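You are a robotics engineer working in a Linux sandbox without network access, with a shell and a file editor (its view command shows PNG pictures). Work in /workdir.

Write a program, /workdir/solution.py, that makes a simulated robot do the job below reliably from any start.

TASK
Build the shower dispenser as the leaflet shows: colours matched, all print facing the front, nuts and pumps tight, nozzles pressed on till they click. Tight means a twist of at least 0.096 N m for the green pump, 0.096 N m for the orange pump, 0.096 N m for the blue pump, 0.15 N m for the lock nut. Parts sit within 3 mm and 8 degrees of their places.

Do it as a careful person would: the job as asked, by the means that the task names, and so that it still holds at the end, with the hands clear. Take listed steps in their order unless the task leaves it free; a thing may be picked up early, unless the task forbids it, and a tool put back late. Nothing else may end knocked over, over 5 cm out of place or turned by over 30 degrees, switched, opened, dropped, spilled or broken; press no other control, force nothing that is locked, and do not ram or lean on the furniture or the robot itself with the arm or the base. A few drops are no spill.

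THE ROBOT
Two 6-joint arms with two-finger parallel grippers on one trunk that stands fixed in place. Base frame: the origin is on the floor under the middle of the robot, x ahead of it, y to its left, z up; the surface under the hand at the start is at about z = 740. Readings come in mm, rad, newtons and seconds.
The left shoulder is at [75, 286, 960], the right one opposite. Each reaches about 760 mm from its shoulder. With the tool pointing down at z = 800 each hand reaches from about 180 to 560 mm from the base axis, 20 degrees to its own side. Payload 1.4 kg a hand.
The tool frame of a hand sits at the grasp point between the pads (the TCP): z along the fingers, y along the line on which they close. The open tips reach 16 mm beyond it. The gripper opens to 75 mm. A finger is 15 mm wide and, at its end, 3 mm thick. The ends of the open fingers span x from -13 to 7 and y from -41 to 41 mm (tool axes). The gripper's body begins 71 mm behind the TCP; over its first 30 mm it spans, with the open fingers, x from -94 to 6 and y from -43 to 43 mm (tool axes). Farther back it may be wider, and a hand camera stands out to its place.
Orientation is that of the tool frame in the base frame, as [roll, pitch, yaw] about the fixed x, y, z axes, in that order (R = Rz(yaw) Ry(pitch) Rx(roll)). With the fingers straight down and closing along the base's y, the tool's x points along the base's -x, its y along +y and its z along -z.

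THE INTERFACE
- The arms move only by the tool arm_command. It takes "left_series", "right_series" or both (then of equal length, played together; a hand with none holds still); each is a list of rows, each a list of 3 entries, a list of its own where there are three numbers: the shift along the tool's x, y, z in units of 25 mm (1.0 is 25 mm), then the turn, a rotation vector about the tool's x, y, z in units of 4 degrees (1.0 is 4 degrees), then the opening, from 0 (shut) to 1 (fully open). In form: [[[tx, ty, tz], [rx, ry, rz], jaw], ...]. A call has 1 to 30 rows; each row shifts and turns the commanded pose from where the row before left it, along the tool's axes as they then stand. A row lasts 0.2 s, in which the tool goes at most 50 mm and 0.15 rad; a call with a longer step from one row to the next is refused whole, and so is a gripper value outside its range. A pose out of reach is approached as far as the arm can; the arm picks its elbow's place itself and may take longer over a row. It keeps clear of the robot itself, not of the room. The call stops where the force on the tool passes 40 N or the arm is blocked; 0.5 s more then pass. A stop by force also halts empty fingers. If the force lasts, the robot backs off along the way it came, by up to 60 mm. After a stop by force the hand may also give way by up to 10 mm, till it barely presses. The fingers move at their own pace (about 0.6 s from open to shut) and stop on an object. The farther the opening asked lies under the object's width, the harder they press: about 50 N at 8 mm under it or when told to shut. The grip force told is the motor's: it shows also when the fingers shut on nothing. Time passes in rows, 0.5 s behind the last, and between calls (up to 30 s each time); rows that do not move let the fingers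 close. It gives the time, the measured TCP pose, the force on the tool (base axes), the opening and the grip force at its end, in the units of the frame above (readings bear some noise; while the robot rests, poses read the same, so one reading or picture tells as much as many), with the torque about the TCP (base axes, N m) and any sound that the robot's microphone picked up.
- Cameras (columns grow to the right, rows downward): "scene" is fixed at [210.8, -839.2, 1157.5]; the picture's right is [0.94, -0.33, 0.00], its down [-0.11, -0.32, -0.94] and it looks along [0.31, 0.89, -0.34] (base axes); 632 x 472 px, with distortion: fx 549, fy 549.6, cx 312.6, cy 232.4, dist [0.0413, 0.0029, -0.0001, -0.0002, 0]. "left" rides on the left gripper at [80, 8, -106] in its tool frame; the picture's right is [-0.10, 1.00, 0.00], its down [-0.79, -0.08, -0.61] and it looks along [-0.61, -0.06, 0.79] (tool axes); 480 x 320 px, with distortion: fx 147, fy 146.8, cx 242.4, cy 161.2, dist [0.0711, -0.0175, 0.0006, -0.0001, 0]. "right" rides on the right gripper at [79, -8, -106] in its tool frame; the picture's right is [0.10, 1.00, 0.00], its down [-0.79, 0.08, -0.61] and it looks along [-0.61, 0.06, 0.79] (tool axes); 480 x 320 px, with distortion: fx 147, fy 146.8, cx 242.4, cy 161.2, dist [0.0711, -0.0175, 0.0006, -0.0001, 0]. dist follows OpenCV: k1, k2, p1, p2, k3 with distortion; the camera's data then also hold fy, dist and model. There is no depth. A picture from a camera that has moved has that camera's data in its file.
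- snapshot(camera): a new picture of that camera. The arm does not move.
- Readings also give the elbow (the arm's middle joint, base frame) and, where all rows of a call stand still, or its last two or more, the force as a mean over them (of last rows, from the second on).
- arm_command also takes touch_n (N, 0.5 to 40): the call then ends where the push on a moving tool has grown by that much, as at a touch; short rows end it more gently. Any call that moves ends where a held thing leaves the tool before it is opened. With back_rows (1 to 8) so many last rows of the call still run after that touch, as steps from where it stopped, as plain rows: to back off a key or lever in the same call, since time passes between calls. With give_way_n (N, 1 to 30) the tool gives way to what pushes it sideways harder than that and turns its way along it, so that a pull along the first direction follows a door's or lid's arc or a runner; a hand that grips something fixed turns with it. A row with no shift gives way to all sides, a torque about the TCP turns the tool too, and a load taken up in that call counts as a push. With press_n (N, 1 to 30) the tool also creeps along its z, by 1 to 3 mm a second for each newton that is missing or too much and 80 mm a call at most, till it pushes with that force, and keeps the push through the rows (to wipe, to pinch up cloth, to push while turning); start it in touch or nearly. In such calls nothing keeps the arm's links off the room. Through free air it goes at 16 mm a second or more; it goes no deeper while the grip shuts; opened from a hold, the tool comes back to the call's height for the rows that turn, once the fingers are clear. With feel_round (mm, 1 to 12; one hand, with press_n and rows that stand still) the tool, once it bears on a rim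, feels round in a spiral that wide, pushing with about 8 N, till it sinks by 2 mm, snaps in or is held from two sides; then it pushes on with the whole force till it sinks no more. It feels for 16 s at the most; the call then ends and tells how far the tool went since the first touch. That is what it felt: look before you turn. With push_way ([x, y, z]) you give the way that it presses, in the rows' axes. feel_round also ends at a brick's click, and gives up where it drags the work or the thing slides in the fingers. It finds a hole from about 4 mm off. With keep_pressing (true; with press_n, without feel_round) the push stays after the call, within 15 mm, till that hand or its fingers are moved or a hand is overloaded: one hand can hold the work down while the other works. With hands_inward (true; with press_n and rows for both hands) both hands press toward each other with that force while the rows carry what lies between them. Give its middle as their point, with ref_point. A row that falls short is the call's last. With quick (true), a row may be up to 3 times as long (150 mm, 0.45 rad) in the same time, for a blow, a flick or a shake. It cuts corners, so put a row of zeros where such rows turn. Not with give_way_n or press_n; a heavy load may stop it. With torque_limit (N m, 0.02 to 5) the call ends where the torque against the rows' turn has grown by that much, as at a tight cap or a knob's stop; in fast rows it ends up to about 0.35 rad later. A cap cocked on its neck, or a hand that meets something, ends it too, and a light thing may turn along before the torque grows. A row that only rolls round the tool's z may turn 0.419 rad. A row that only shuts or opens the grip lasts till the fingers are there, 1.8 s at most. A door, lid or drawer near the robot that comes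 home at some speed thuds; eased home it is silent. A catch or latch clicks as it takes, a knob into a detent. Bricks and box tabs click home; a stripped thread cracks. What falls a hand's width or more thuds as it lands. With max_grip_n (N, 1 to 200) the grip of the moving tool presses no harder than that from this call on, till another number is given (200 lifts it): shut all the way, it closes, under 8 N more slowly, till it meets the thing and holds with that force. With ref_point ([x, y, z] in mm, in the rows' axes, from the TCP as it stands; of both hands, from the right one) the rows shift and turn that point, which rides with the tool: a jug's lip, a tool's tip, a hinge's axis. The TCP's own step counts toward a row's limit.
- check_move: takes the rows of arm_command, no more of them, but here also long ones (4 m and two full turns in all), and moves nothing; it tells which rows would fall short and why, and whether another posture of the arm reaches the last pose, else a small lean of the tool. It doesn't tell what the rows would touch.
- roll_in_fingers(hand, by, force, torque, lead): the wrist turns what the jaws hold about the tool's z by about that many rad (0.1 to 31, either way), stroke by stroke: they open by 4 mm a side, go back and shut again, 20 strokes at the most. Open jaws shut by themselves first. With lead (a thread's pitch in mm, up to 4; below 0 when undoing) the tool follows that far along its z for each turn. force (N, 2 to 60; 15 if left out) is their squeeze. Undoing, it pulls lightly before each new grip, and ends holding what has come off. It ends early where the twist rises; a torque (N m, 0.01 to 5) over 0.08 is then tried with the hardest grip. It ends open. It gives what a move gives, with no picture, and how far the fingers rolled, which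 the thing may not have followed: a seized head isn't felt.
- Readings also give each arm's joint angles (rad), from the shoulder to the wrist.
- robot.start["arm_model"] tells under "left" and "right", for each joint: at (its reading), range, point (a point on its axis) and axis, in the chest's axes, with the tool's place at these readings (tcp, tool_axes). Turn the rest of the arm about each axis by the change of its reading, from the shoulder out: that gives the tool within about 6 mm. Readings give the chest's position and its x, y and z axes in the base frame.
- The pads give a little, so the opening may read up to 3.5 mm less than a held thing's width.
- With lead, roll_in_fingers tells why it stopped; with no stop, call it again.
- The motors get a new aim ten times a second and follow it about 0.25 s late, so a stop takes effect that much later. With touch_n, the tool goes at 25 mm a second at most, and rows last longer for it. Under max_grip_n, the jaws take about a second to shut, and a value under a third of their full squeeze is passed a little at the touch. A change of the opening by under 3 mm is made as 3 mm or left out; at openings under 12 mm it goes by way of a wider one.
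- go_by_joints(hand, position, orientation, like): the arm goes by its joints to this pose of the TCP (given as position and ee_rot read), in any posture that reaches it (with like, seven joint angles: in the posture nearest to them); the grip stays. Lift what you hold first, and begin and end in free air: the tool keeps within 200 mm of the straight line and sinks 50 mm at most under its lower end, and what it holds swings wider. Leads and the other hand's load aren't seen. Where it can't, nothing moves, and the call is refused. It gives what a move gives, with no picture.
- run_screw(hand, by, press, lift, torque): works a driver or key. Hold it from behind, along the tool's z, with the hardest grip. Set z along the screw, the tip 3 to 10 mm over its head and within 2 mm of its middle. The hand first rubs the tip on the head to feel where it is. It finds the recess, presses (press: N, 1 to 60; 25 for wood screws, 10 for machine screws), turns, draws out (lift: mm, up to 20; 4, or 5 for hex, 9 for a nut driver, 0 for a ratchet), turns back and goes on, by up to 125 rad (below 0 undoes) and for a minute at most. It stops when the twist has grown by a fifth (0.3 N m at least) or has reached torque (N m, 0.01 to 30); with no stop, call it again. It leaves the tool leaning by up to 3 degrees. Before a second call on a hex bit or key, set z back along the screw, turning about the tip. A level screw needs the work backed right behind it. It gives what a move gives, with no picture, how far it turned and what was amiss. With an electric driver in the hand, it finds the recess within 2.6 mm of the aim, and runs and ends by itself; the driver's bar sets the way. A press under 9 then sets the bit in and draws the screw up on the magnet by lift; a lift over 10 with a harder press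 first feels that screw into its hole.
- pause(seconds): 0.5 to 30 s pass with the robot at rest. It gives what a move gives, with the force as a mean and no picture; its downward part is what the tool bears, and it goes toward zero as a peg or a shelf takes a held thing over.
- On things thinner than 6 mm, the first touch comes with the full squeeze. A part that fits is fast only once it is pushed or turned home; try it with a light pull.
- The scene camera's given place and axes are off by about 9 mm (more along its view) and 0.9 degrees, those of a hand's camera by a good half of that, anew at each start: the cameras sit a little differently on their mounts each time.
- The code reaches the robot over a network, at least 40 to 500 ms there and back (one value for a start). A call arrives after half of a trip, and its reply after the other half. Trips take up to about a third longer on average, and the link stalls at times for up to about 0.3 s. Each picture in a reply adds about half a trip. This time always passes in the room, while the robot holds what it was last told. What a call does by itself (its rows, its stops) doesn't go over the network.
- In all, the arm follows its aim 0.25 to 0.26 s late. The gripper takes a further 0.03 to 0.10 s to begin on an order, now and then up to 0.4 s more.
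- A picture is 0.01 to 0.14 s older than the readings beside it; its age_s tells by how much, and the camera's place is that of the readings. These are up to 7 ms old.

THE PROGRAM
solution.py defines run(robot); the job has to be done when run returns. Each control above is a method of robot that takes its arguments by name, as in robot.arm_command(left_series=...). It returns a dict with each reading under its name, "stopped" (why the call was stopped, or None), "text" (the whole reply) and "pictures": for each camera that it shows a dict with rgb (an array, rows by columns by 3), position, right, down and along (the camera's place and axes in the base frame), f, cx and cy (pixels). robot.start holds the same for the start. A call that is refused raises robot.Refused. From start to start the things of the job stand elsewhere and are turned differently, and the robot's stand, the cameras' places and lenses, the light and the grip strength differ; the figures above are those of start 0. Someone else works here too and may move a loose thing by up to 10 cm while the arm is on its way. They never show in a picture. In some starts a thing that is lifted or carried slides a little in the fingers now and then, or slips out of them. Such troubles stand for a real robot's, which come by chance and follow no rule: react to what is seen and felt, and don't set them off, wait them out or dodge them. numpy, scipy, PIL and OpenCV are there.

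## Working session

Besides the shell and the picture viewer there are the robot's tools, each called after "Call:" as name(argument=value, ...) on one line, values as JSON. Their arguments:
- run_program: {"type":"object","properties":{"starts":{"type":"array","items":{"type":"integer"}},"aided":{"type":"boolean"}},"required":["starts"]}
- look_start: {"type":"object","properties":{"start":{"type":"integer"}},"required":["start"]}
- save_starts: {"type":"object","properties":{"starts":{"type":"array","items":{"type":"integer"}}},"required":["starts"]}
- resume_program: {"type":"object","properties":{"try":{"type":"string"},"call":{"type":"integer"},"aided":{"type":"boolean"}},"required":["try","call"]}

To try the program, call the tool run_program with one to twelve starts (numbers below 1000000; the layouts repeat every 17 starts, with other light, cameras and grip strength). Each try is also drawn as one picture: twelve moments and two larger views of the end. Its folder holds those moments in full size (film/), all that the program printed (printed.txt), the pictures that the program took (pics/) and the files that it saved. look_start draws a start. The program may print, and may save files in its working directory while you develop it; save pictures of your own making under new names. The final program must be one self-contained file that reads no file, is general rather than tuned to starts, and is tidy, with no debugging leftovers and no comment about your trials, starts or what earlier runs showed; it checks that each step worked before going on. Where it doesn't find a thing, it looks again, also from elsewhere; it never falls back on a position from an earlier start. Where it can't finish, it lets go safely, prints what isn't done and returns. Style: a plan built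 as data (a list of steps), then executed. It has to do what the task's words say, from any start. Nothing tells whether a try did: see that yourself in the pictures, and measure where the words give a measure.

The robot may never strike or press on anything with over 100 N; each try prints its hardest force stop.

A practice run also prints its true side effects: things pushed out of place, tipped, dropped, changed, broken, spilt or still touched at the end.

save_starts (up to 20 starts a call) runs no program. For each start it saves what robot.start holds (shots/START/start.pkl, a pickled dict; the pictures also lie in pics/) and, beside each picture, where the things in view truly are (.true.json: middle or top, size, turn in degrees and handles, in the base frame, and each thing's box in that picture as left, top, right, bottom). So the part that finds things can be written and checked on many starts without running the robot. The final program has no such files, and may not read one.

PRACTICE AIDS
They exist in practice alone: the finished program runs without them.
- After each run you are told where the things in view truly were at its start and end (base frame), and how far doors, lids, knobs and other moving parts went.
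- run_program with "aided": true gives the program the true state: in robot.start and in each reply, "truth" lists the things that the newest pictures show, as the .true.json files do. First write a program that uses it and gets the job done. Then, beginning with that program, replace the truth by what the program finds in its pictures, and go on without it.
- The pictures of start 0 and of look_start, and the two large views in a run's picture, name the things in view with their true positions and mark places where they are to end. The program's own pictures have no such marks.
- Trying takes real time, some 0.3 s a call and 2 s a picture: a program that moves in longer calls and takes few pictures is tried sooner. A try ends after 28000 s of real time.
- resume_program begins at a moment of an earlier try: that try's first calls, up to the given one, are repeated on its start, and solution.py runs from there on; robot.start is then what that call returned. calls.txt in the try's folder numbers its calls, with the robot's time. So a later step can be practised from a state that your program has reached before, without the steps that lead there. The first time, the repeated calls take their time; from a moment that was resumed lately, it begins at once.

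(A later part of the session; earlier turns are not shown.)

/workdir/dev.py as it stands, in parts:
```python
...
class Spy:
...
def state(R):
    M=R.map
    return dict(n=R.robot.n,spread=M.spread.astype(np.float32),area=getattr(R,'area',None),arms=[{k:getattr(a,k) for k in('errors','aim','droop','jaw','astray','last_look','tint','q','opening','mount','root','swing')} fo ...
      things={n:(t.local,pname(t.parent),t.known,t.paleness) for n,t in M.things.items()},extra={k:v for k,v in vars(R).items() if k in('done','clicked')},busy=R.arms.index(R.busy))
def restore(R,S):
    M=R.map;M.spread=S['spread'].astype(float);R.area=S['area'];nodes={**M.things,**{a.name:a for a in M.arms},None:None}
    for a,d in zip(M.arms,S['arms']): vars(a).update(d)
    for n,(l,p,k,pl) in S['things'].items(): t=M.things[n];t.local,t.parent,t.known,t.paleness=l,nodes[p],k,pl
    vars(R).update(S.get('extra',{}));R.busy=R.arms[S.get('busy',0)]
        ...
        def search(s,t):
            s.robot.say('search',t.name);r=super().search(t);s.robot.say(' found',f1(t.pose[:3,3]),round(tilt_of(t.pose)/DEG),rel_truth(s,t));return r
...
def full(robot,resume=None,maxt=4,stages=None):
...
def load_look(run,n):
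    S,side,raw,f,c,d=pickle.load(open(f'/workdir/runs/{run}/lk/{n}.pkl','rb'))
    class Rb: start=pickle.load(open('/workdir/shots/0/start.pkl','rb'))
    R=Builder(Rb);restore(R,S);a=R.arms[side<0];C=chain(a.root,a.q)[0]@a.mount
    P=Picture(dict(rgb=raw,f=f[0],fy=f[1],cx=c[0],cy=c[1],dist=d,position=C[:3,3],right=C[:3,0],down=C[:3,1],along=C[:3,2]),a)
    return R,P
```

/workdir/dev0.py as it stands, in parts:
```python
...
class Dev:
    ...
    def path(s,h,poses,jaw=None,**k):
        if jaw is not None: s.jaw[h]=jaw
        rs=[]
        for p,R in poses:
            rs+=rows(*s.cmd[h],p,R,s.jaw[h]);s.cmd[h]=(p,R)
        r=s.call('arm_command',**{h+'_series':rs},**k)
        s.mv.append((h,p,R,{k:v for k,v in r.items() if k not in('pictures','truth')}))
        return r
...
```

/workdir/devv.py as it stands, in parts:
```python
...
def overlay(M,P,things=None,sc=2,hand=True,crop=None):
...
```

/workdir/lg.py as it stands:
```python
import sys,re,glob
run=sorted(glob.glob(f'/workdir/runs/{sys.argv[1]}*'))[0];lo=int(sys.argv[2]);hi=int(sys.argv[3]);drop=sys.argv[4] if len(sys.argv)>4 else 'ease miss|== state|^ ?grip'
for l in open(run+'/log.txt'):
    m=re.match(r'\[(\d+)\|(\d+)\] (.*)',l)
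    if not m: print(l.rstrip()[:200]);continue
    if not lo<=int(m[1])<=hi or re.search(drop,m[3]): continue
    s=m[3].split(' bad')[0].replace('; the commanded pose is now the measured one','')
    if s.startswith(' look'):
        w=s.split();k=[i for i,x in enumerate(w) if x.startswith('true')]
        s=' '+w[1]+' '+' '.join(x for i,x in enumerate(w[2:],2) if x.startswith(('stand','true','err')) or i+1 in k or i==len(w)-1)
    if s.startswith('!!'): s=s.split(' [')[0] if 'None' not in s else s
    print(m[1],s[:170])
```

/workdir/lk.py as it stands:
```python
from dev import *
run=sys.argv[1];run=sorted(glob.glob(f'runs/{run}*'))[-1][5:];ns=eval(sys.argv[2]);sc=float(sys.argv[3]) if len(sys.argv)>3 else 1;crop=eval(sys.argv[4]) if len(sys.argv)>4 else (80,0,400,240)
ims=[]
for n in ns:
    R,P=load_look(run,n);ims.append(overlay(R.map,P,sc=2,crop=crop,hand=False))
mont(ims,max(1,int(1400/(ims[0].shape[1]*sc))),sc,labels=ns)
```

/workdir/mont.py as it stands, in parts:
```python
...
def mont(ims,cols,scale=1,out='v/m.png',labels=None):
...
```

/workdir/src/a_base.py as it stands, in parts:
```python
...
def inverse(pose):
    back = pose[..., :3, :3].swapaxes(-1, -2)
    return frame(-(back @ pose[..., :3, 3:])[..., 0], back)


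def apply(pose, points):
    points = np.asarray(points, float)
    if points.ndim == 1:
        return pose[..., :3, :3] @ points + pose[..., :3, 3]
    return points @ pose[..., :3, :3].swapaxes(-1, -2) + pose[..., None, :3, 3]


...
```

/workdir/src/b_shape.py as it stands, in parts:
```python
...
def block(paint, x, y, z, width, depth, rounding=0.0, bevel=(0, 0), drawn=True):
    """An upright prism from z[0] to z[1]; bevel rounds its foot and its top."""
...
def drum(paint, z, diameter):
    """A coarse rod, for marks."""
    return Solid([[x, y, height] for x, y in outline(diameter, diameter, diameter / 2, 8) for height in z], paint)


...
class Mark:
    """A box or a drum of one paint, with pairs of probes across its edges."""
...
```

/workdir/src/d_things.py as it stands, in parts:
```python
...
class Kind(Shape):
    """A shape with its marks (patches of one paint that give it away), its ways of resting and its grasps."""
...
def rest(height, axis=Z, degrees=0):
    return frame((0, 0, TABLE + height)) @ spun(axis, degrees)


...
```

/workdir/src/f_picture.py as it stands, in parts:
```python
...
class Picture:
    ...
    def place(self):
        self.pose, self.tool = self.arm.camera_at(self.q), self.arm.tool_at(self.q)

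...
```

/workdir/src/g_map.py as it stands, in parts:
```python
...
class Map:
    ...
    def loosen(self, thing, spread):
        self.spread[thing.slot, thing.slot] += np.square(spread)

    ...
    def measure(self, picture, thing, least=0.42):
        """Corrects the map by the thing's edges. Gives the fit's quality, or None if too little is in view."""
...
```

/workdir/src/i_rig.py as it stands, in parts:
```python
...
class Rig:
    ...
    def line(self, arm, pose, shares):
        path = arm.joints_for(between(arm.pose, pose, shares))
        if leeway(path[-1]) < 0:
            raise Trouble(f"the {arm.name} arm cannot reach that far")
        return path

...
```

```bash
cd /workdir; for s in 1 52 69; do cut -c1-150 runs/023_start$s/log.txt | grep -v "stops so far"; done
```

```text
[6|12] first [-1.1,-3.6,4.3,-3.5,1.5,1.9] [0.2,0.3,-0.2]
[8|16] again [0,-2.9,0.3,2,0,2.7] [0.5,0.3,-0.9]
[14|35] after drives [-2,-2.6,1.5,-1.5,-0.1,2.7] [-0.3,0.8,-0.6]
[20|53] after drives [-2.6,-0.6,-1.1,-0.2,3.2,3.3] [-0.5,0.4,-0.6]
[21|54] sync moved [0,-0,-0.4,0.4,0,0]
[23|57] synced [-1.9,-3.3,1.5,-2.8,-1,0.8] [-0.6,0.7,-0.9]
[31|95] after strokes [-0.1,2.1,-0.3,-3.6,3,2.8] [-0.7,-0.7,0.4]
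[32|96] sync moved [0.3,0.2,0.2,-0.4,-0.1,-0.2]
[34|99] synced [-1.5,2,0.9,1.3,1.4,0.2] [0.4,0.5,1]
[44|123] after eases [0.1,0.1,-1,0.1,1.2,0.8] [-0.1,-0.3,-0.3]
[47|127] other rebased [-1,2.1,1.2,1,0.2,-0.2] [0.4,0.5,1.1]
[7|14] 10 8 off [-10.2,10.9,-12.4] 19.4 3. dq 31.8 F [0.6,-0.9,7] moved [-0.9,-0.1,0.1]
[8|15] 10 12 off [-15.4,16.5,-17.8] 28.8 4.5 dq 46.3 F [1.6,-0.2,11.7] moved [-1.4,-0.2,-0.3]
[9|16] 10 16 off [-21.4,21.6,-22.8] 38. 5.9 dq 59.6 F [-0.8,-0.3,14.3] moved [-1.2,0.4,-0.9]
[10|18] 10 20 off [-27.3,27,-27.7] 47.3 7.5 dq 74.4 F [1.1,-1.4,20.6] moved [-1.1,0.7,-1.3]
[11|19] 10 24 off [-31.9,33.1,-32.4] 56.3 9. dq 91.1 F [1,-1.2,22.4] moved [-2.4,0.3,-1.6]
[12|20] 10 28 off [-36.1,37.3,-36.2] 63.2 10.2 dq 105.5 F [-0.3,-1.3,24.9] moved [-4.2,2,-2.6]
[13|22] 10 32 off [-40.5,41.4,-37.3] 68.8 10.9 dq 108.5 F [0.5,-0.2,27.9] moved [-5.9,3.8,-5.9]
[14|23] 10 36 off [-46.7,46.8,-41] 77.8 12.4 dq 121.7 F [0.4,-1.4,31.7] moved [-5.8,4.3,-6.5]
[15|24] 10 40 off [-52.5,53,-44.8] 87. 13.9 dq 136.8 F [0.8,-2.6,34.4] moved [-6.2,4.1,-6.8]
[16|25] 10 44 off [-58.7,59.1,-48.5] 96.4 15.5 dq 152.4 F [1.3,-0.6,34.2] moved [-6.2,4.1,-6.8]
[21|37] 40 8 off [-28.6,28.4,-26.1] 48. 9.1 dq 102. F [-1.1,0.7,5.2] moved [-1.2,0.3,-1.1]
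[22|38] 40 12 off [-44.3,43.5,-37.2] 72.4 13.9 dq 158.6 F [0.3,1,6.7] moved [-1.2,0.4,-1.1]
[23|39] 40 16 off [-60.6,59.1,-46.6] 96.6 18.7 dq 215.1 F [0.9,-0.1,6.6] moved [-1.2,0.4,-1.1]
[24|40] 40 20 off [-77.2,75.1,-54.1] 120.5 23.5 dq 271.6 F [-0.2,0.8,6.4] moved [-1.2,0.4,-1.1]
[25|41] 40 24 off [-94.1,91.3,-59.9] 144.1 28.4 dq 328. F [0,0.4,6.2] moved [-1.2,0.4,-1.1]
[26|42] 40 28 off [-111.1,107.6,-63.8] 167.3 33.2 dq 384.5 F [-0.7,0.6,6.1] moved [-1.2,0.4,-1.1]
[27|43] 40 32 off [-128.1,124,-65.9] 190.1 38. dq 441. F [0.3,0,6.7] moved [-1.2,0.4,-1.1]
[28|44] 40 36 off [-145.1,140.3,-66.1] 212.4 42.8 dq 497.4 F [-0.8,1.4,6.1] moved [-1.2,0.4,-1.1]
[29|45] 40 40 off [-161.9,156.5,-64.5] 234.2 47.6 dq 553.9 F [-0.5,-0.3,5.4] moved [-1.2,0.4,-1.1]
[30|46] 40 44 off [-178.4,172.3,-61.1] 255.5 52.4 dq 610.4 F [0,-0.6,6.6] moved [-1.2,0.4,-1.1]
[7|15] 10 8 off [-16.2,11.4,-23.3] 30.6 4.4 dq 45.1 F [3.5,-1.8,9.1] moved [-0.3,0.7,-0.8]
[8|16] 10 12 off [-23.9,18.6,-33.8] 45.3 6.5 dq 63.8 F [0.3,-0.4,11] moved [-1.3,-0.1,-1.8]
[9|17] 10 16 off [-32.7,24.6,-44.2] 60.3 8.7 dq 86.3 F [0.2,-0.1,13.4] moved [-1.4,0.4,-2.3]
[10|19] 10 20 off [-41.9,30.8,-54.1] 75.1 10.7 dq 104.9 F [1.1,-1.6,18.3] moved [-1.4,0.9,-2.8]
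[11|20] 10 24 off [-49.4,37.7,-62.3] 88. 12.6 dq 124.6 F [2.2,-0.6,22.9] moved [-3.2,0.9,-4.6]
[12|22] 10 28 off [-58.1,43.6,-70.7] 101.4 14.4 dq 143.2 F [1.6,-1.2,26.2] moved [-4.1,2,-5.7]
[13|23] 10 32 off [-66.7,50.1,-76.9] 113.5 16.4 dq 161. F [1.2,-2.4,29] moved [-5.3,2.7,-8.6]
[14|25] !! arm_command stopped in row 3 (right hand): the arm was blocked (hand on something outside); the commanded pose is now the measured one ['st
[14|25] 36 the right arm was stopped: stopped in row 3 (right hand): the arm was blocked (hand on som
[19|37] 40 8 off [-35.8,26.3,-36.5] 57.5 10.1 dq 105.5 F [0.7,0,7.9] moved [-1.2,0.8,-1.6]
[20|38] 40 12 off [-53.2,40.6,-50.6] 83.9 15. dq 158.9 F [0.4,1.3,11.2] moved [-3.7,1.1,-3.5]
[21|40] 40 16 off [-73.3,55,-63.6] 111.6 19.9 dq 208.6 F [0.4,-0.6,15.2] moved [-4.1,1.7,-4.2]
[22|41] !! arm_command stopped in row 3 (right hand): the arm was blocked (hand on something outside); the commanded pose is now the measured one ['st
[22|41] 20 the right arm was stopped: stopped in row 3 (right hand): the arm was blocked (hand on som
```

```bash
cd /workdir; cat > t4.py <<'E'
from dev import *
ims=[]
for st in(18,35):
    D=np.array(pickle.load(open(f'runs/023_start{st}/D.pkl','rb')))*1000
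    for p in range(3):
        d=D[30*p:30*p+30];A,Q=d[:,0],d[:,1];out=[]
        for j in range(6):
            best=(9e9,)
            for F in np.arange(0,20,.25):
              for b in np.arange(-12,12,.25):
                pred=np.clip(Q[:-1,j],A[1:,j]-b-F,A[1:,j]-b+F);e=np.sqrt(((pred-Q[1:,j])**2).mean())
                if e<best[0]: best=(e,F,b)
            out.append('F%.1f b%.1f e%.1f'%(best[1],best[2],best[0]))
            if st==18 and p<2:
                im=np.full((200,230,3),255,np.uint8);s=25/FRICTION[j]/1000
                for k in range(29): cv2.circle(im,(int(115+s*(A[k+1,j]-Q[k,j])),int(100-s*(Q[k+1,j]-Q[k,j]))),2,(0,0,255) if k%2 else (255,0,0),-1)
                cv2.line(im,(0,100),(230,100),(200,200,200));cv2.line(im,(115,0),(115,200),(200,200,200));im[:,-1]=0;ims.append(im)
        print(st,p,*out,sep=' | ')
mont(ims,6)
E
python3 t4.py
```

```text
18 | 0 | F4.2 b-1.5 e1.3 | F12.5 b-2.5 e2.3 | F5.8 b0.8 e3.4 | F2.2 b-2.2 e2.3 | F4.2 b0.8 e1.8 | F5.2 b-2.5 e1.8
18 | 1 | F2.5 b-0.5 e1.3 | F11.8 b-4.8 e1.5 | F8.2 b-0.8 e3.6 | F5.2 b-5.5 e3.1 | F5.0 b-0.8 e1.8 | F3.8 b-1.2 e1.4
18 | 2 | F1.5 b-1.8 e1.2 | F8.2 b-0.2 e1.2 | F5.2 b0.2 e2.3 | F3.8 b-2.5 e3.0 | F4.0 b1.5 e1.2 | F4.8 b-0.5 e2.1
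35 | 0 | F2.8 b0.0 e1.4 | F14.2 b-2.5 e1.5 | F5.8 b-1.2 e3.9 | F3.2 b0.5 e2.7 | F3.5 b2.0 e1.6 | F4.8 b2.2 e2.1
35 | 1 | F1.2 b0.2 e1.4 | F13.5 b1.0 e1.5 | F6.5 b-1.0 e2.3 | F3.8 b-1.0 e2.4 | F2.5 b-1.2 e1.6 | F4.0 b2.0 e1.7
35 | 2 | F3.0 b0.8 e1.5 | F8.8 b-0.5 e1.3 | F7.0 b-2.5 e2.6 | F4.0 b-0.8 e3.0 | F6.0 b2.8 e2.2 | F3.2 b0.2 e1.8
```

View /workdir/v/m.png

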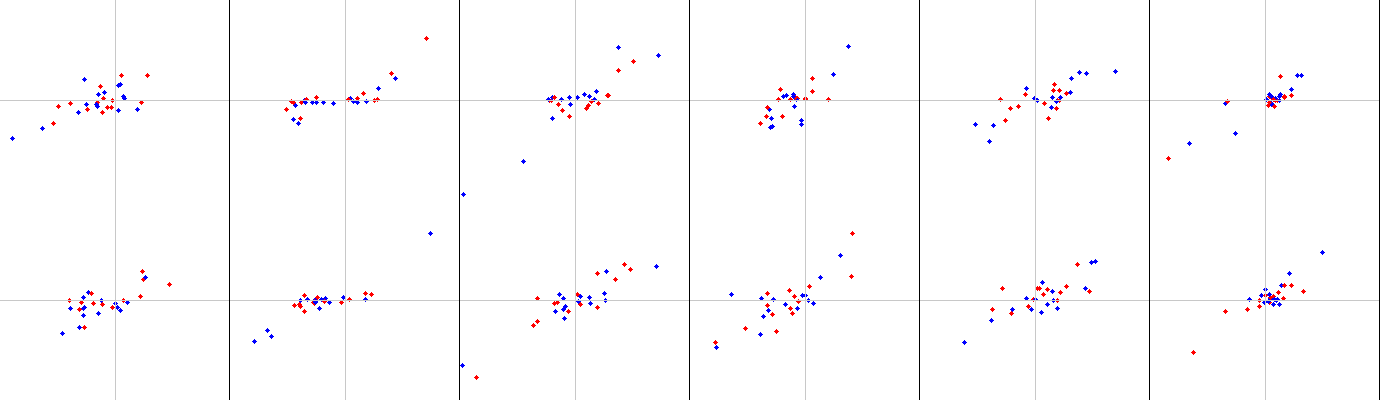

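```bash
cd /workdir; cat > errs.py <<'E'
import re,glob,sys,numpy as np
np.set_printoptions(precision=1,suppress=True,linewidth=200)
G={}
for f in sorted(glob.glob(f'runs/{sys.argv[1]}*/log.txt')):
    ins=None
    for l in open(f):
        if 'insert' in l and 'TROUBLE' not in l: ins=l.split('insert')[1].strip()
        if 'STEP' in l or ' grip' in l: ins=None
        m=re.search(r'look (\w).* (\w+):([.\d]+) true(\S+\])y(\S+)t(\d+) err(\S+)',l)
        if ins and m and float(m[3])>0 and int(m[6])<5: G.setdefault(ins.split()[-1],{}).setdefault(f.split('start')[1].split('/')[0]+ins[0]+m[1],[]).append([*eval(m[7]),float(m[3]),eval(m[4])[2]])
for k,v in G.items():
    print(k,' '.join(f"{n}:{np.array2string(np.mean(e,0)[:3],separator=',').replace(' ','')}" for n,e in v.items()))
    A=np.array([np.mean(e,0) for e in v.values()]);print('   mean',A.mean(0)[:3],'sd',A.std(0)[:3])
E
python3 errs.py 022; python3 lg.py 022_start1 455 492 '== state'; python3 lk.py 022_start1 "[463,468,476]" 2 "(180,40,290,150)"
```

```text
flask 0gl:[2.5,-0.6,-0.3] 0ol:[0.8,0.1,0.1] 0bl:[2.2,0.9,-0.] 1gr:[0.1,0.6,1.1] 1or:[0.,1.4,0.2] 1br:[-1.3,1.1,0.1] 13gl:[0.5,-0.,0.6] 13ol:[-0.6,1.4,-1.5] 13br:[-0.2,-0.1,-0.2] 16gl:[0.2,0.5,-1.7] 16ol:[-0.8,2.8,0.1] 8gl:[1.5,1.1,-0.3] 8ol:[1.,0.7,-0.2] 8bl:[1.4,0.6,-0.2]
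   mean [ 0.5  0.7 -0.2] sd [1.1 0.8 0.7]
nameplate 0gl:[0.7,3.5,-0.9] 0ol:[1.1,1.8,-1.2] 0bl:[1.1,2.3,-0.9] 1gr:[-0.4,2.,-1.] 1or:[-0.3,2.5,-1.1] 1br:[-0.8,1.3,-0.8] 13gl:[0.1,2.4,-1.4] 13or:[-0.3,1.9,-0.2] 13br:[-0.3,2.4,-0.6] 8gl:[0.5,2.2,-0.8]
   mean [ 0.1  2.2 -0.9] sd [0.6 0.6 0.3]
bar 0br:[1.1,0.4,0.7] 1br:[0.2,0.3,0.2]
   mean [0.7 0.4 0.5] sd [0.5 0.  0.2]
nut 0fr:[1.7,-1.3,1.3] 0sr:[0.8,0.6,-0.8] 1fr:[0.,0.5,0.] 1sr:[0.4,1.1,-0.]
   mean [0.7 0.2 0.1] sd [0.6 0.9 0.8]
pump 0gr:[0.6,0.,1.2] 0or:[0.4,0.3,0.7] 0br:[0.5,1.1,0.9] 1gr:[1.2,-0.5,2.3] 1or:[0.1,-0.7,2.2] 1br:[0.2,-0.8,2.2]
   mean [ 0.5 -0.1  1.6] sd [0.3 0.7 0.7]
nozzle 0gr:[0.7,-3.,0.4] 1gr:[-0.4,-0.8,1.2] 1or:[-0.3,-1.4,1.4] 1br:[-1.1,0.2,-0.]
   mean [-0.3 -1.2  0.7] sd [0.6 1.1 0.6]
455  r gnoz:.94 true[166.1,-160.5,9]y-19t0 err[-0,1,1]
456  ease miss [2.3,0.9,1] [0,-0.1,0.2] lag [-5.3,-0.8,7.7,-4.9,-0.2,2.5]
457  grip [0] -> 20.8 52.1
459  r gnoz:.72 true[163.5,-158.7,55]y-18t0 err[0,0.6,1]
461  r stand:.78 gnoz:.79 true[-60.9,-3.3,185]y2t3 err[-1,-0.5,0.9]
461 insert green nozzle
462  ease miss [0.1,0.2,-0.6] [-0.1,0.3,0.1] lag [0.3,-6.6,7.6,-6.6,-1.8,-2]
463  r stand:.71 gnoz:.74 true[-61.2,-4.3,172]y2t3 err[-0.3,-0.2,1.1]
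464  ease miss [4.9,3.2,7.9] [0.7,-1.2,0.3] lag [-0.7,0.4,28.3,-7.3,-1.6,-5.1]
465  scrub (1.0, 0.5) miss [4.7,3.3,7.7] [0.6,-1.3,0.2]
466  scrub (2.0, 0.5) miss [-0.2,1.8,5.6] [0.2,-0.2,0.3]
468  r stand:.68 gnoz:.77 true[-61.9,-3.1,177]y2t1 err[-0.1,-0.7,1.1]
469  ease miss [0.6,2,0.3] [0.1,-0.1,0.3] lag [-3.3,-7,10,-3.1,-2.3,-3.6]
470  r stand:.76 gnoz:.76 true[-61.6,-2.1,173]y2t1 err[-0.6,-0.7,1]
471  ease miss [0.9,0.2,-0.9] [0.1,0.1,0.1] lag [-0.3,-11.1,11.9,-3.4,-4.7,-5]
472  r stand:.72 gnoz:.73 true[-61.2,-4.3,171]y2t0 err[-0.3,-0.4,1.9]
473  ease miss [0.1,0.8,6] [0.2,-0.3,-0] lag [-2.3,-2.6,22.3,-18.8,-3.3,-2.6]
474  scrub (1.0, 0.5) miss [0.1,0.5,5.8] [0.1,-0.4,0.1]
475  scrub (2.0, 0.5) miss [-1,0.8,5.2] [0.1,0,0.1]
477  r stand:.70 gnoz:.76 true[-60.9,-3.3,175]y2t1 err[-0.4,-1.2,1.2]
478  ease miss [-0.2,0.6,2.4] [-0.1,-0.1,-0.1] lag [-3.7,-7.7,15.6,-11.5,0.1,-1]
479  r stand:.79 gnoz:.81 true[-60.7,-2.4,175]y2t1 err[-0.7,-0.2,1.1]
480  ease miss [-0.4,-0.2,5.8] [-0,-0,-0.1] lag [-2.8,-3.1,23.8,-26.5,-0.2,-0.2]
481  scrub (1.0, 0.5) miss [-0.4,-0.2,5.6] [0.2,0,0]
482  scrub (2.0, 0.5) miss [-1.1,0.7,5.3] [0.2,0,0.2]
484  r stand:.81 gnoz:.77 true[-61.4,-1.2,177]y2t1 err[-0.2,-1.3,1.1]
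485  ease miss [0.8,0.4,1.2] [-0,0.1,-0.2] lag [-2.1,-13.2,20.3,-14.7,-1,1.3]
486  r stand:.76 gnoz:.77 true[-60.9,-3.3,174]y1t1 err[-0.7,-1.4,0.8]
487  ease miss [1.3,1,5.4] [0.3,-0.4,0.1] lag [-2.4,-5.5,23.6,-17,-2.4,-2.1]
488  scrub (1.0, 0.5) miss [0.3,1.4,5.6] [0.1,-0.4,0.2]
489  scrub (2.0, 0.5) miss [-0.2,1.1,5.1] [0.3,-0,0.2]
491 !! arm_command None ['heard: snap']Traceback (most recent call last):
  File "/workdir/lk.py", line 5, in <module>
    R,P=load_look(run,n);ims.append(overlay(R.map,P,sc=2,crop=crop,hand=False))
        ~~~~~~~~~^^^^^^^
  File "/workdir/dev.py", line 103, in load_look
    S,side,raw,f,c,d=pickle.load(open(f'/workdir/runs/{run}/lk/{n}.pkl','rb'))
                                 ~~~~^^^^^^^^^^^^^^^^^^^^^^^^^^^^^^^^^^^^^^^^
FileNotFoundError: [Errno 2] No such file or directory: '/workdir/runs/022_start16/lk/463.pkl'
```

View /workdir/v/m.png

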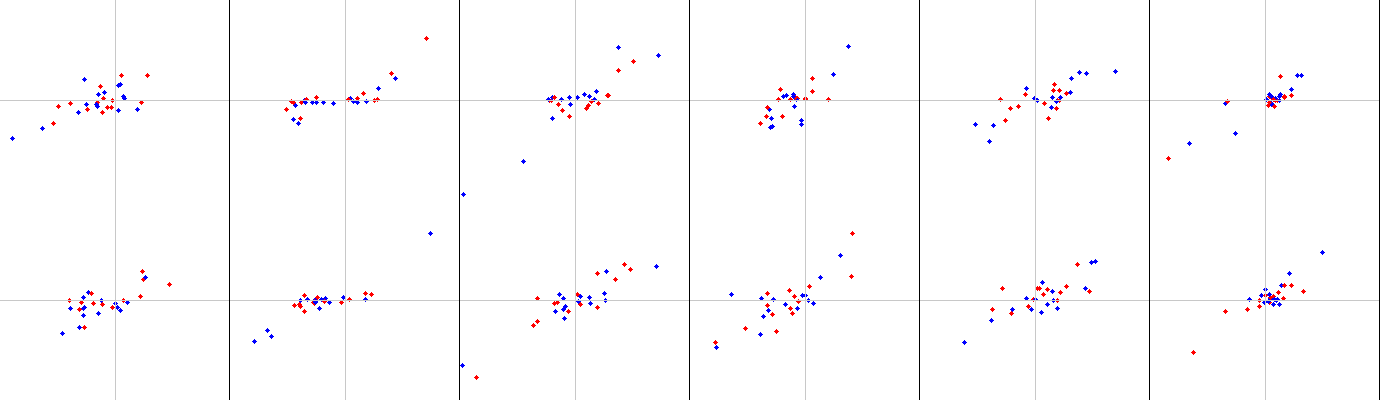

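```bash
cd /workdir; sed -i "s/run=sorted(glob.glob(f'runs\/{run}\*'))\[-1\]\[5:\]/run=sorted(glob.glob(f'runs\/{run}*'))[0][5:]/" lk.py; python3 - <<'E'
from dev import *
ims=[]
for run,n in(('022_start8',148),('022_start8',152),('022_start8',156)):
    R,P=load_look(run,n);ims.append(overlay(R.map,P,sc=4,crop=(185,60,300,175),hand=n!=156))
for run,n in(('022_start1',463),('022_start1',468),('022_start0',555)):
    R,P=load_look(run,n);ims.append(overlay(R.map,P,sc=4,crop=(185,60,300,175),hand=False))
mont(ims,3)
E
grep -h "grip \[0\]" runs/022_start{0,1,8,13}/log.txt | awk '{print $5}' | sort -n | tr '\n' ' '
```

```text
3.0 3.0 14.3 14.3 14.5 14.5 14.5 14.5 20.5 20.6 20.7 20.8 20.8 20.8 20.8 20.8 20.9 21.0 22.2 22.2 22.3 22.3 22.4 22.4 22.4 22.4 22.4 22.5 22.7 22.7 22.8 30.2 30.4 30.4 30.5 30.7 30.7 38.9 39.0 48.6 48.8 48.8 48.8 48.8 48.8 48.9 49.0 49.0 49.0 49.0 49.0 
```

View /workdir/v/m.png

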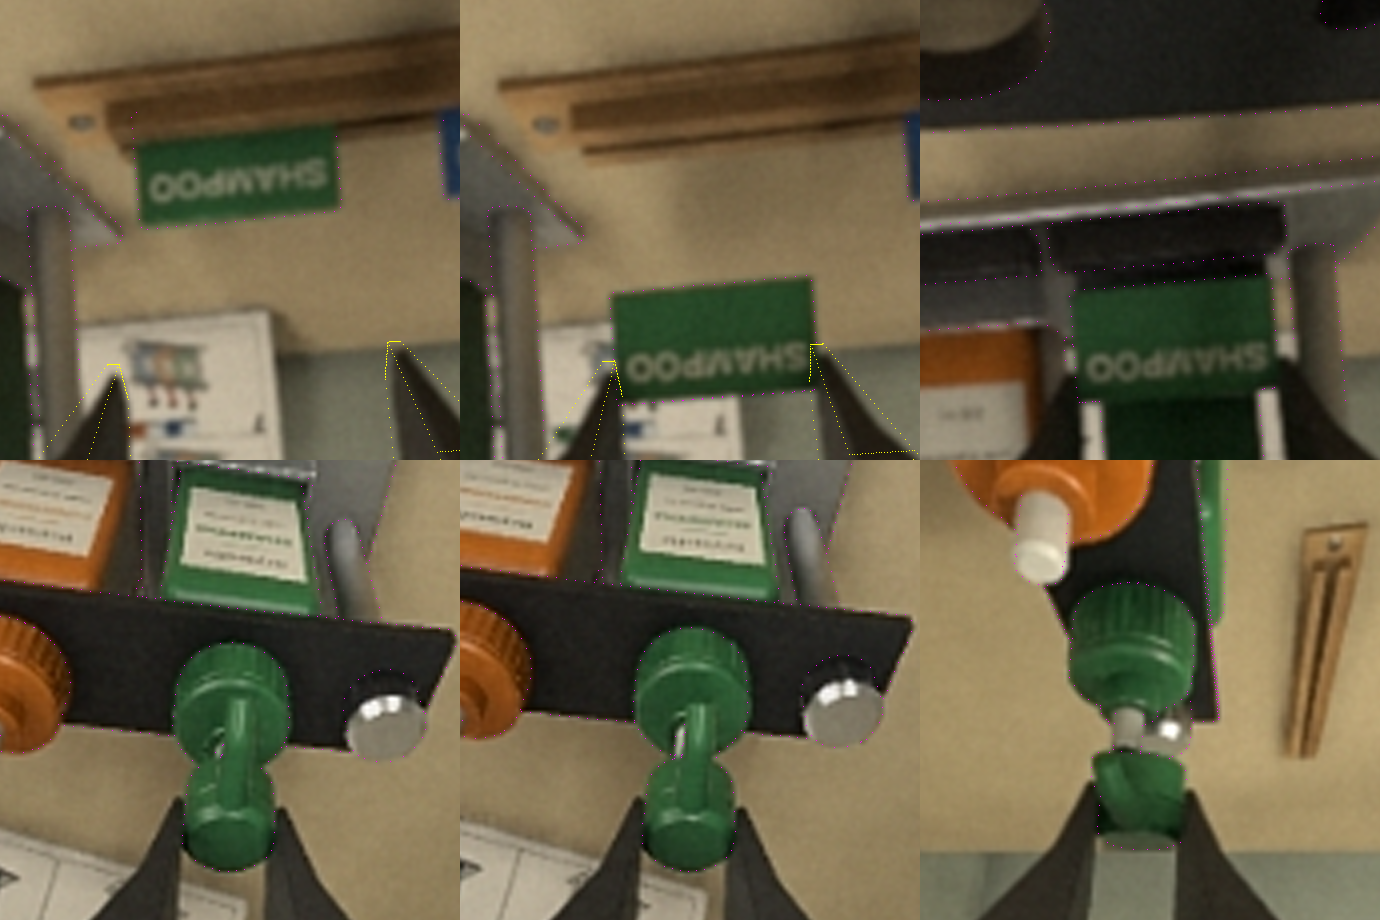

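```bash
cd /workdir; cat > cal2.py <<'E'
from dev import *
import re,dev
def samples(word,runs='022',per=2):
    out={}
    for f in sorted(glob.glob(f'runs/{runs}*/log.txt')):
        ins=None
        for l in open(f):
            if 'insert' in l and 'TROUBLE' not in l: ins=l.split('insert')[1].strip()
            if 'STEP' in l or ' grip' in l: ins=None
            m=re.search(r'\[(\d+)\|\d+\]  look (\w).* (\w+):([.\d]+) true(\S+\])y(\S+)t(\d+) err(\S+)',l)
            if ins and word in ins and m and float(m[4])>0 and int(m[7])<5: out.setdefault((f.split('/')[1],ins),[]).append((int(m[1]),np.array(eval(m[8]))))
    S=[]
    for (run,name),v in out.items():
        for n,e in v[:per]: R,P=load_look(run,n);S.append((R,P,R.things[name],e,pickle.dumps(state(type('x',(),dict(map=R.map,robot=type('r',(),dict(n=0)),arms=R.arms,busy=R.busy))))))
    return S
def trial(S,kind):
    E=[]
    for R,P,t,e,st in S:
        restore(R,pickle.loads(st));P.place();rel=lambda:apply(inverse(R.things['stand'].pose),t.middle);a=rel();t.kind=kind(t.name.split()[0]);q=0
        for _ in range(3): R.map.loosen(t,IN_HAND*[1,.2,1,.3,.5,.3]);q=R.map.measure(P,t,.3) or 0
        E.append([*(e+rel()-a),q,R.map.halo])
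    E=np.array(E);return f'mean {E.mean(0)} sd {E.std(0)[:3]}'
if __name__=='__main__':
    S=samples('nameplate')
    for w,h,d in((50,28,4),(49.4,28,4),(49.4,27.4,3.6),(49,27,3.6),(49.4,28,3),(49,28,4)):
        print(w,h,d,trial(S,lambda c:Kind([block(c,0,0,(14-h/2,14+h/2),w,d)],[Mark(block(c,0,0,(10,28),50,4))],[rest(0)])))
    del S;S=samples('pump')
    for hd,cd,z0,tip in((0,31.8,98,0),(12,31.8,98,0),(11,31.8,98,0),(12,31.2,98,0),(12,31.8,97,0),(12,31.8,99,0)):
        def k(c):
            so=[rod(c,0,0,(z0,115),cd,(0,1.5)),rod(c,0,0,(114,123.1),15),rod('white',0,0,(122,134),7.2),rod('white',0,0,(tip,98),5.2)]+([rod('white',0,0,(80,98),hd,(1,0))] if hd else [])
            return Kind(so,[Mark(drum(c,(98,116),32))],[rest(0)])
        print(hd,cd,z0,tip,trial(S,k))
    print([ (t['name'],t['size']) for t in json.load(open('shots/0/pics/000_scene.true.json'))['things'] if 'green' in t['name'] or 'lock' in t['name']])
E
time python3 cal2.py
```

```text
50 28 4 mean [ 0.07  2.41 -0.89  0.73  0.11] sd [0.64 0.81 0.59]
49.4 28 4 mean [ 0.09  0.84 -0.56  0.7   0.09] sd [0.59 0.82 0.65]
49.4 27.4 3.6 mean [ 0.08  0.83 -0.58  0.7   0.14] sd [0.6  0.78 0.56]
49 27 3.6 mean [ 0.1  -0.24 -0.44  0.69  0.15] sd [0.58 0.8  0.61]
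49.4 28 3 mean [ 0.09  0.44 -0.62  0.7   0.09] sd [0.59 0.77 0.55]
49 28 4 mean [ 0.1  -0.25 -0.42  0.7   0.07] sd [0.55 0.84 0.64]
0 31.8 98 0 mean [ 0.77 -0.85  2.03  0.82 -0.31] sd [0.6  1.05 0.74]
12 31.8 98 0 mean [ 0.78 -0.85  2.04  0.82 -0.31] sd [0.6  1.03 0.72]
11 31.8 98 0 mean [ 0.78 -0.86  2.05  0.83 -0.3 ] sd [0.6  1.03 0.73]
12 31.2 98 0 mean [ 0.93 -1.2   2.21  0.82 -0.3 ] sd [0.63 1.21 0.89]
12 31.8 97 0 mean [ 0.1   0.68  1.63  0.84 -0.28] sd [0.56 0.99 0.46]
12 31.8 99 0 mean [ 1.23 -1.98  2.23  0.81 -0.33] sd [0.69 1.4  1.24]
[('green flask', [46.0, 46.0, 130.0]), ('green nameplate', [50.0, 4.0, 28.0]), ('lock bar', [240.0, 40.0, 6.0]), ('green pump', [32.0, 32.0, 134.0]), ('green nozzle', [22.0, 45.0, 19.0]), ('lock nut', [22.0, 22.0, 16.0]), ('lock nut', [22.0, 22.0, 16.0])]
real	0m17.110s
user	0m16.996s
sys	0m0.104s
```

```bash
cd /workdir; python3 - <<'E'
import os,re
for run in('022_start1','022_start8'):
    p=None
    for l in open(f'runs/{run}/log.txt'):
        m=re.match(r'\[(\d+)\|(\d+)\] == state \d+ (.*)',l)
        if m:
            t=os.path.getmtime(f'runs/{run}/st/{m[1]}.pkl')
            if p and int(m[2])>p[1]: print(m[3][5:],f'{int(m[2])-p[1]}s/{t-p[0]:.0f}r',end=' | ')
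            p=(t,int(m[2]))
    print()
E
```

```text
green flask 52s/165r | orange flask 32s/118r | blue flask 35s/125r | green nameplate 48s/189r | orange nameplate 50s/203r | blue nameplate 31s/123r | le 51s/185r | le 28s/115r | bar 20s/75r | first nut 128s/544r | second nut 113s/478r | le 107s/465r | green pump 23s/102r | orange pump 86s/441r | blue pump 132s/811r | green nozzle 80s/477r | orange nozzle 48s/247r | blue nozzle 35s/185r | 
 72s/193r |  26s/68r | green flask 60s/180r | orange flask 36s/131r | blue flask 35s/121r | le 31s/106r | le 4s/16r | le 31s/87r | le 8s/20r | 
```

```bash
cd /workdir; for r in 1 0; do grep -h "stroke\|winding" runs/022_start$r/log.txt | grep -v TROUBLE | awk '/winding/{printf "\n%s %s:",$3,$4} /stroke/{printf " %s/%s",$7,$9}' ; done; echo; grep -h " stroke" runs/022_start1/log.txt | sed -n '1,3p;23,34p' | cut -c1-110; grep -h "grip \[0\]" runs/022_*/log.txt | awk '{print $6}' | sort -n | uniq | sed -n '1p;$p'; python3 - <<'E'
import pickle,glob
S=pickle.load(open('shots/1/start.pkl','rb'));print(S.keys())
E
```

```text
right 0: 0.05/0.01 0.07/0.03 0.06/0.05 0.04/0.02 0.05/0.09 0.12/0.05 0.09/0.09 0.14/0.06 0.18/0.03 0.58/0.50 0.40/0.26
right 0: 0.20/0.03 0.11/-0.01 0.08/0.08 0.10/0.09 0.08/0.05 0.07/0.07 0.15/0.04 0.08/0.07 0.06/0.07 0.45/0.45 0.48/0.37
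right 0: 0.02/0.04 -0.01/0.06 0.01/0.06
right 0: 0.32/0.27 0.33/0.31
right 0: 0.12/0.03 0.07/0.04 0.12/0.00 0.32/0.23 0.39/0.27
right 0: 0.12/0.03 0.11/0.06 0.09/0.05 0.40/0.33 0.25/0.29
left 10: 0.11/0.03 0.09/0.06 0.04/0.02 0.09/0.03 0.08/0.04 0.11/0.01 0.09/0.09 0.11/0.02 0.10/0.04 0.15/0.06 0.12/0.03 0.13/0.03 0.12/0.07 0.15/0.04 0.11/0.05 0.31/0.21 0.58/0.52
right 0: 0.12/0.06 0.07/0.08 0.14/0.21 0.09/0.06 0.04/0.09 0.02/0.05 0.06/0.14 0.06/0.05 -0.06/0.06 0.26/0.34 0.39/0.30
right 30: -0.06/0.05 -0.05/0.08 -0.06/0.08 -0.00/0.01 0.17/0.22 0.28/0.40
right 10: 0.01/0.08 -0.00/0.06 0.05/-0.01 0.27/0.32 0.28/0.28
right 10: -0.02/0.07 0.05/0.05 0.00/0.05 0.24/0.29 0.22/0.20
[235|466]  stroke 232 twist -0.049 lag 0.05 tq 0.01 open 20.5 pad [-0.5,-0.8,6.7]
[236|472]  stroke 232 twist -0.028 lag 0.07 tq 0.03 open 20.6 pad [0.8,-1.3,3.9]
[237|478]  stroke 232 twist -0.026 lag 0.06 tq 0.05 open 20.3 pad [-0.7,-1.3,5.3]
[336|732]  stroke 232 twist -0.050 lag 0.02 tq 0.04 open 30.7 pad [0.9,-1.8,7.6]
[337|738]  stroke 232 twist -0.055 lag -0.01 tq 0.06 open 31.0 pad [1.6,-1,5.5]
[338|745]  stroke 232 twist -0.044 lag 0.01 tq 0.06 open 31.0 pad [2.7,-1.9,5.7]
[345|766]  stroke 232 twist 0.216 lag 0.32 tq 0.27 open 31.0 pad [-0.1,-1.2,3.9]
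[346|770]  stroke 45 twist 0.241 lag 0.33 tq 0.31 open 31.0 pad [-2,-0.9,3.8]
[380|832]  stroke 232 twist -0.006 lag 0.12 tq 0.03 open 30.9 pad [-0.2,-2.8,6.2]
[381|838]  stroke 232 twist -0.027 lag 0.07 tq 0.04 open 30.7 pad [0.3,-2,3.8]
[382|845]  stroke 232 twist -0.019 lag 0.12 tq 0.00 open 31.0 pad [0.2,-2,3.9]
[383|851]  stroke 232 twist 0.195 lag 0.32 tq 0.23 open 31.2 pad [0.1,-0.9,3.2]
[384|856]  stroke 45 twist 0.249 lag 0.39 tq 0.27 open 30.9 pad [-0.5,-0.6,4.6]
[445|964]  stroke 232 twist -0.007 lag 0.12 tq 0.03 open 30.7 pad [-0.7,0.1,6.3]
[446|970]  stroke 232 twist 0.007 lag 0.11 tq 0.06 open 31.0 pad [-0.3,-0.2,3.5]
49.4
60.5
dict_keys(['stopped', 'text', 't', 'left_position', 'left_ee_rot', 'left_wrist_force', 'left_wrist_torque', 'left_opening', 'left_finger_force', 'left_joint angles', 'left_elbow', 'right_position', 'right_ee_rot', 'right_wrist_force', 'right_wrist_torque', 'right_opening', 'right_finger_force', 'right_joint angles', 'right_elbow', 'chest position', 'chest axes', 'pictures', 'arm_model'])
```

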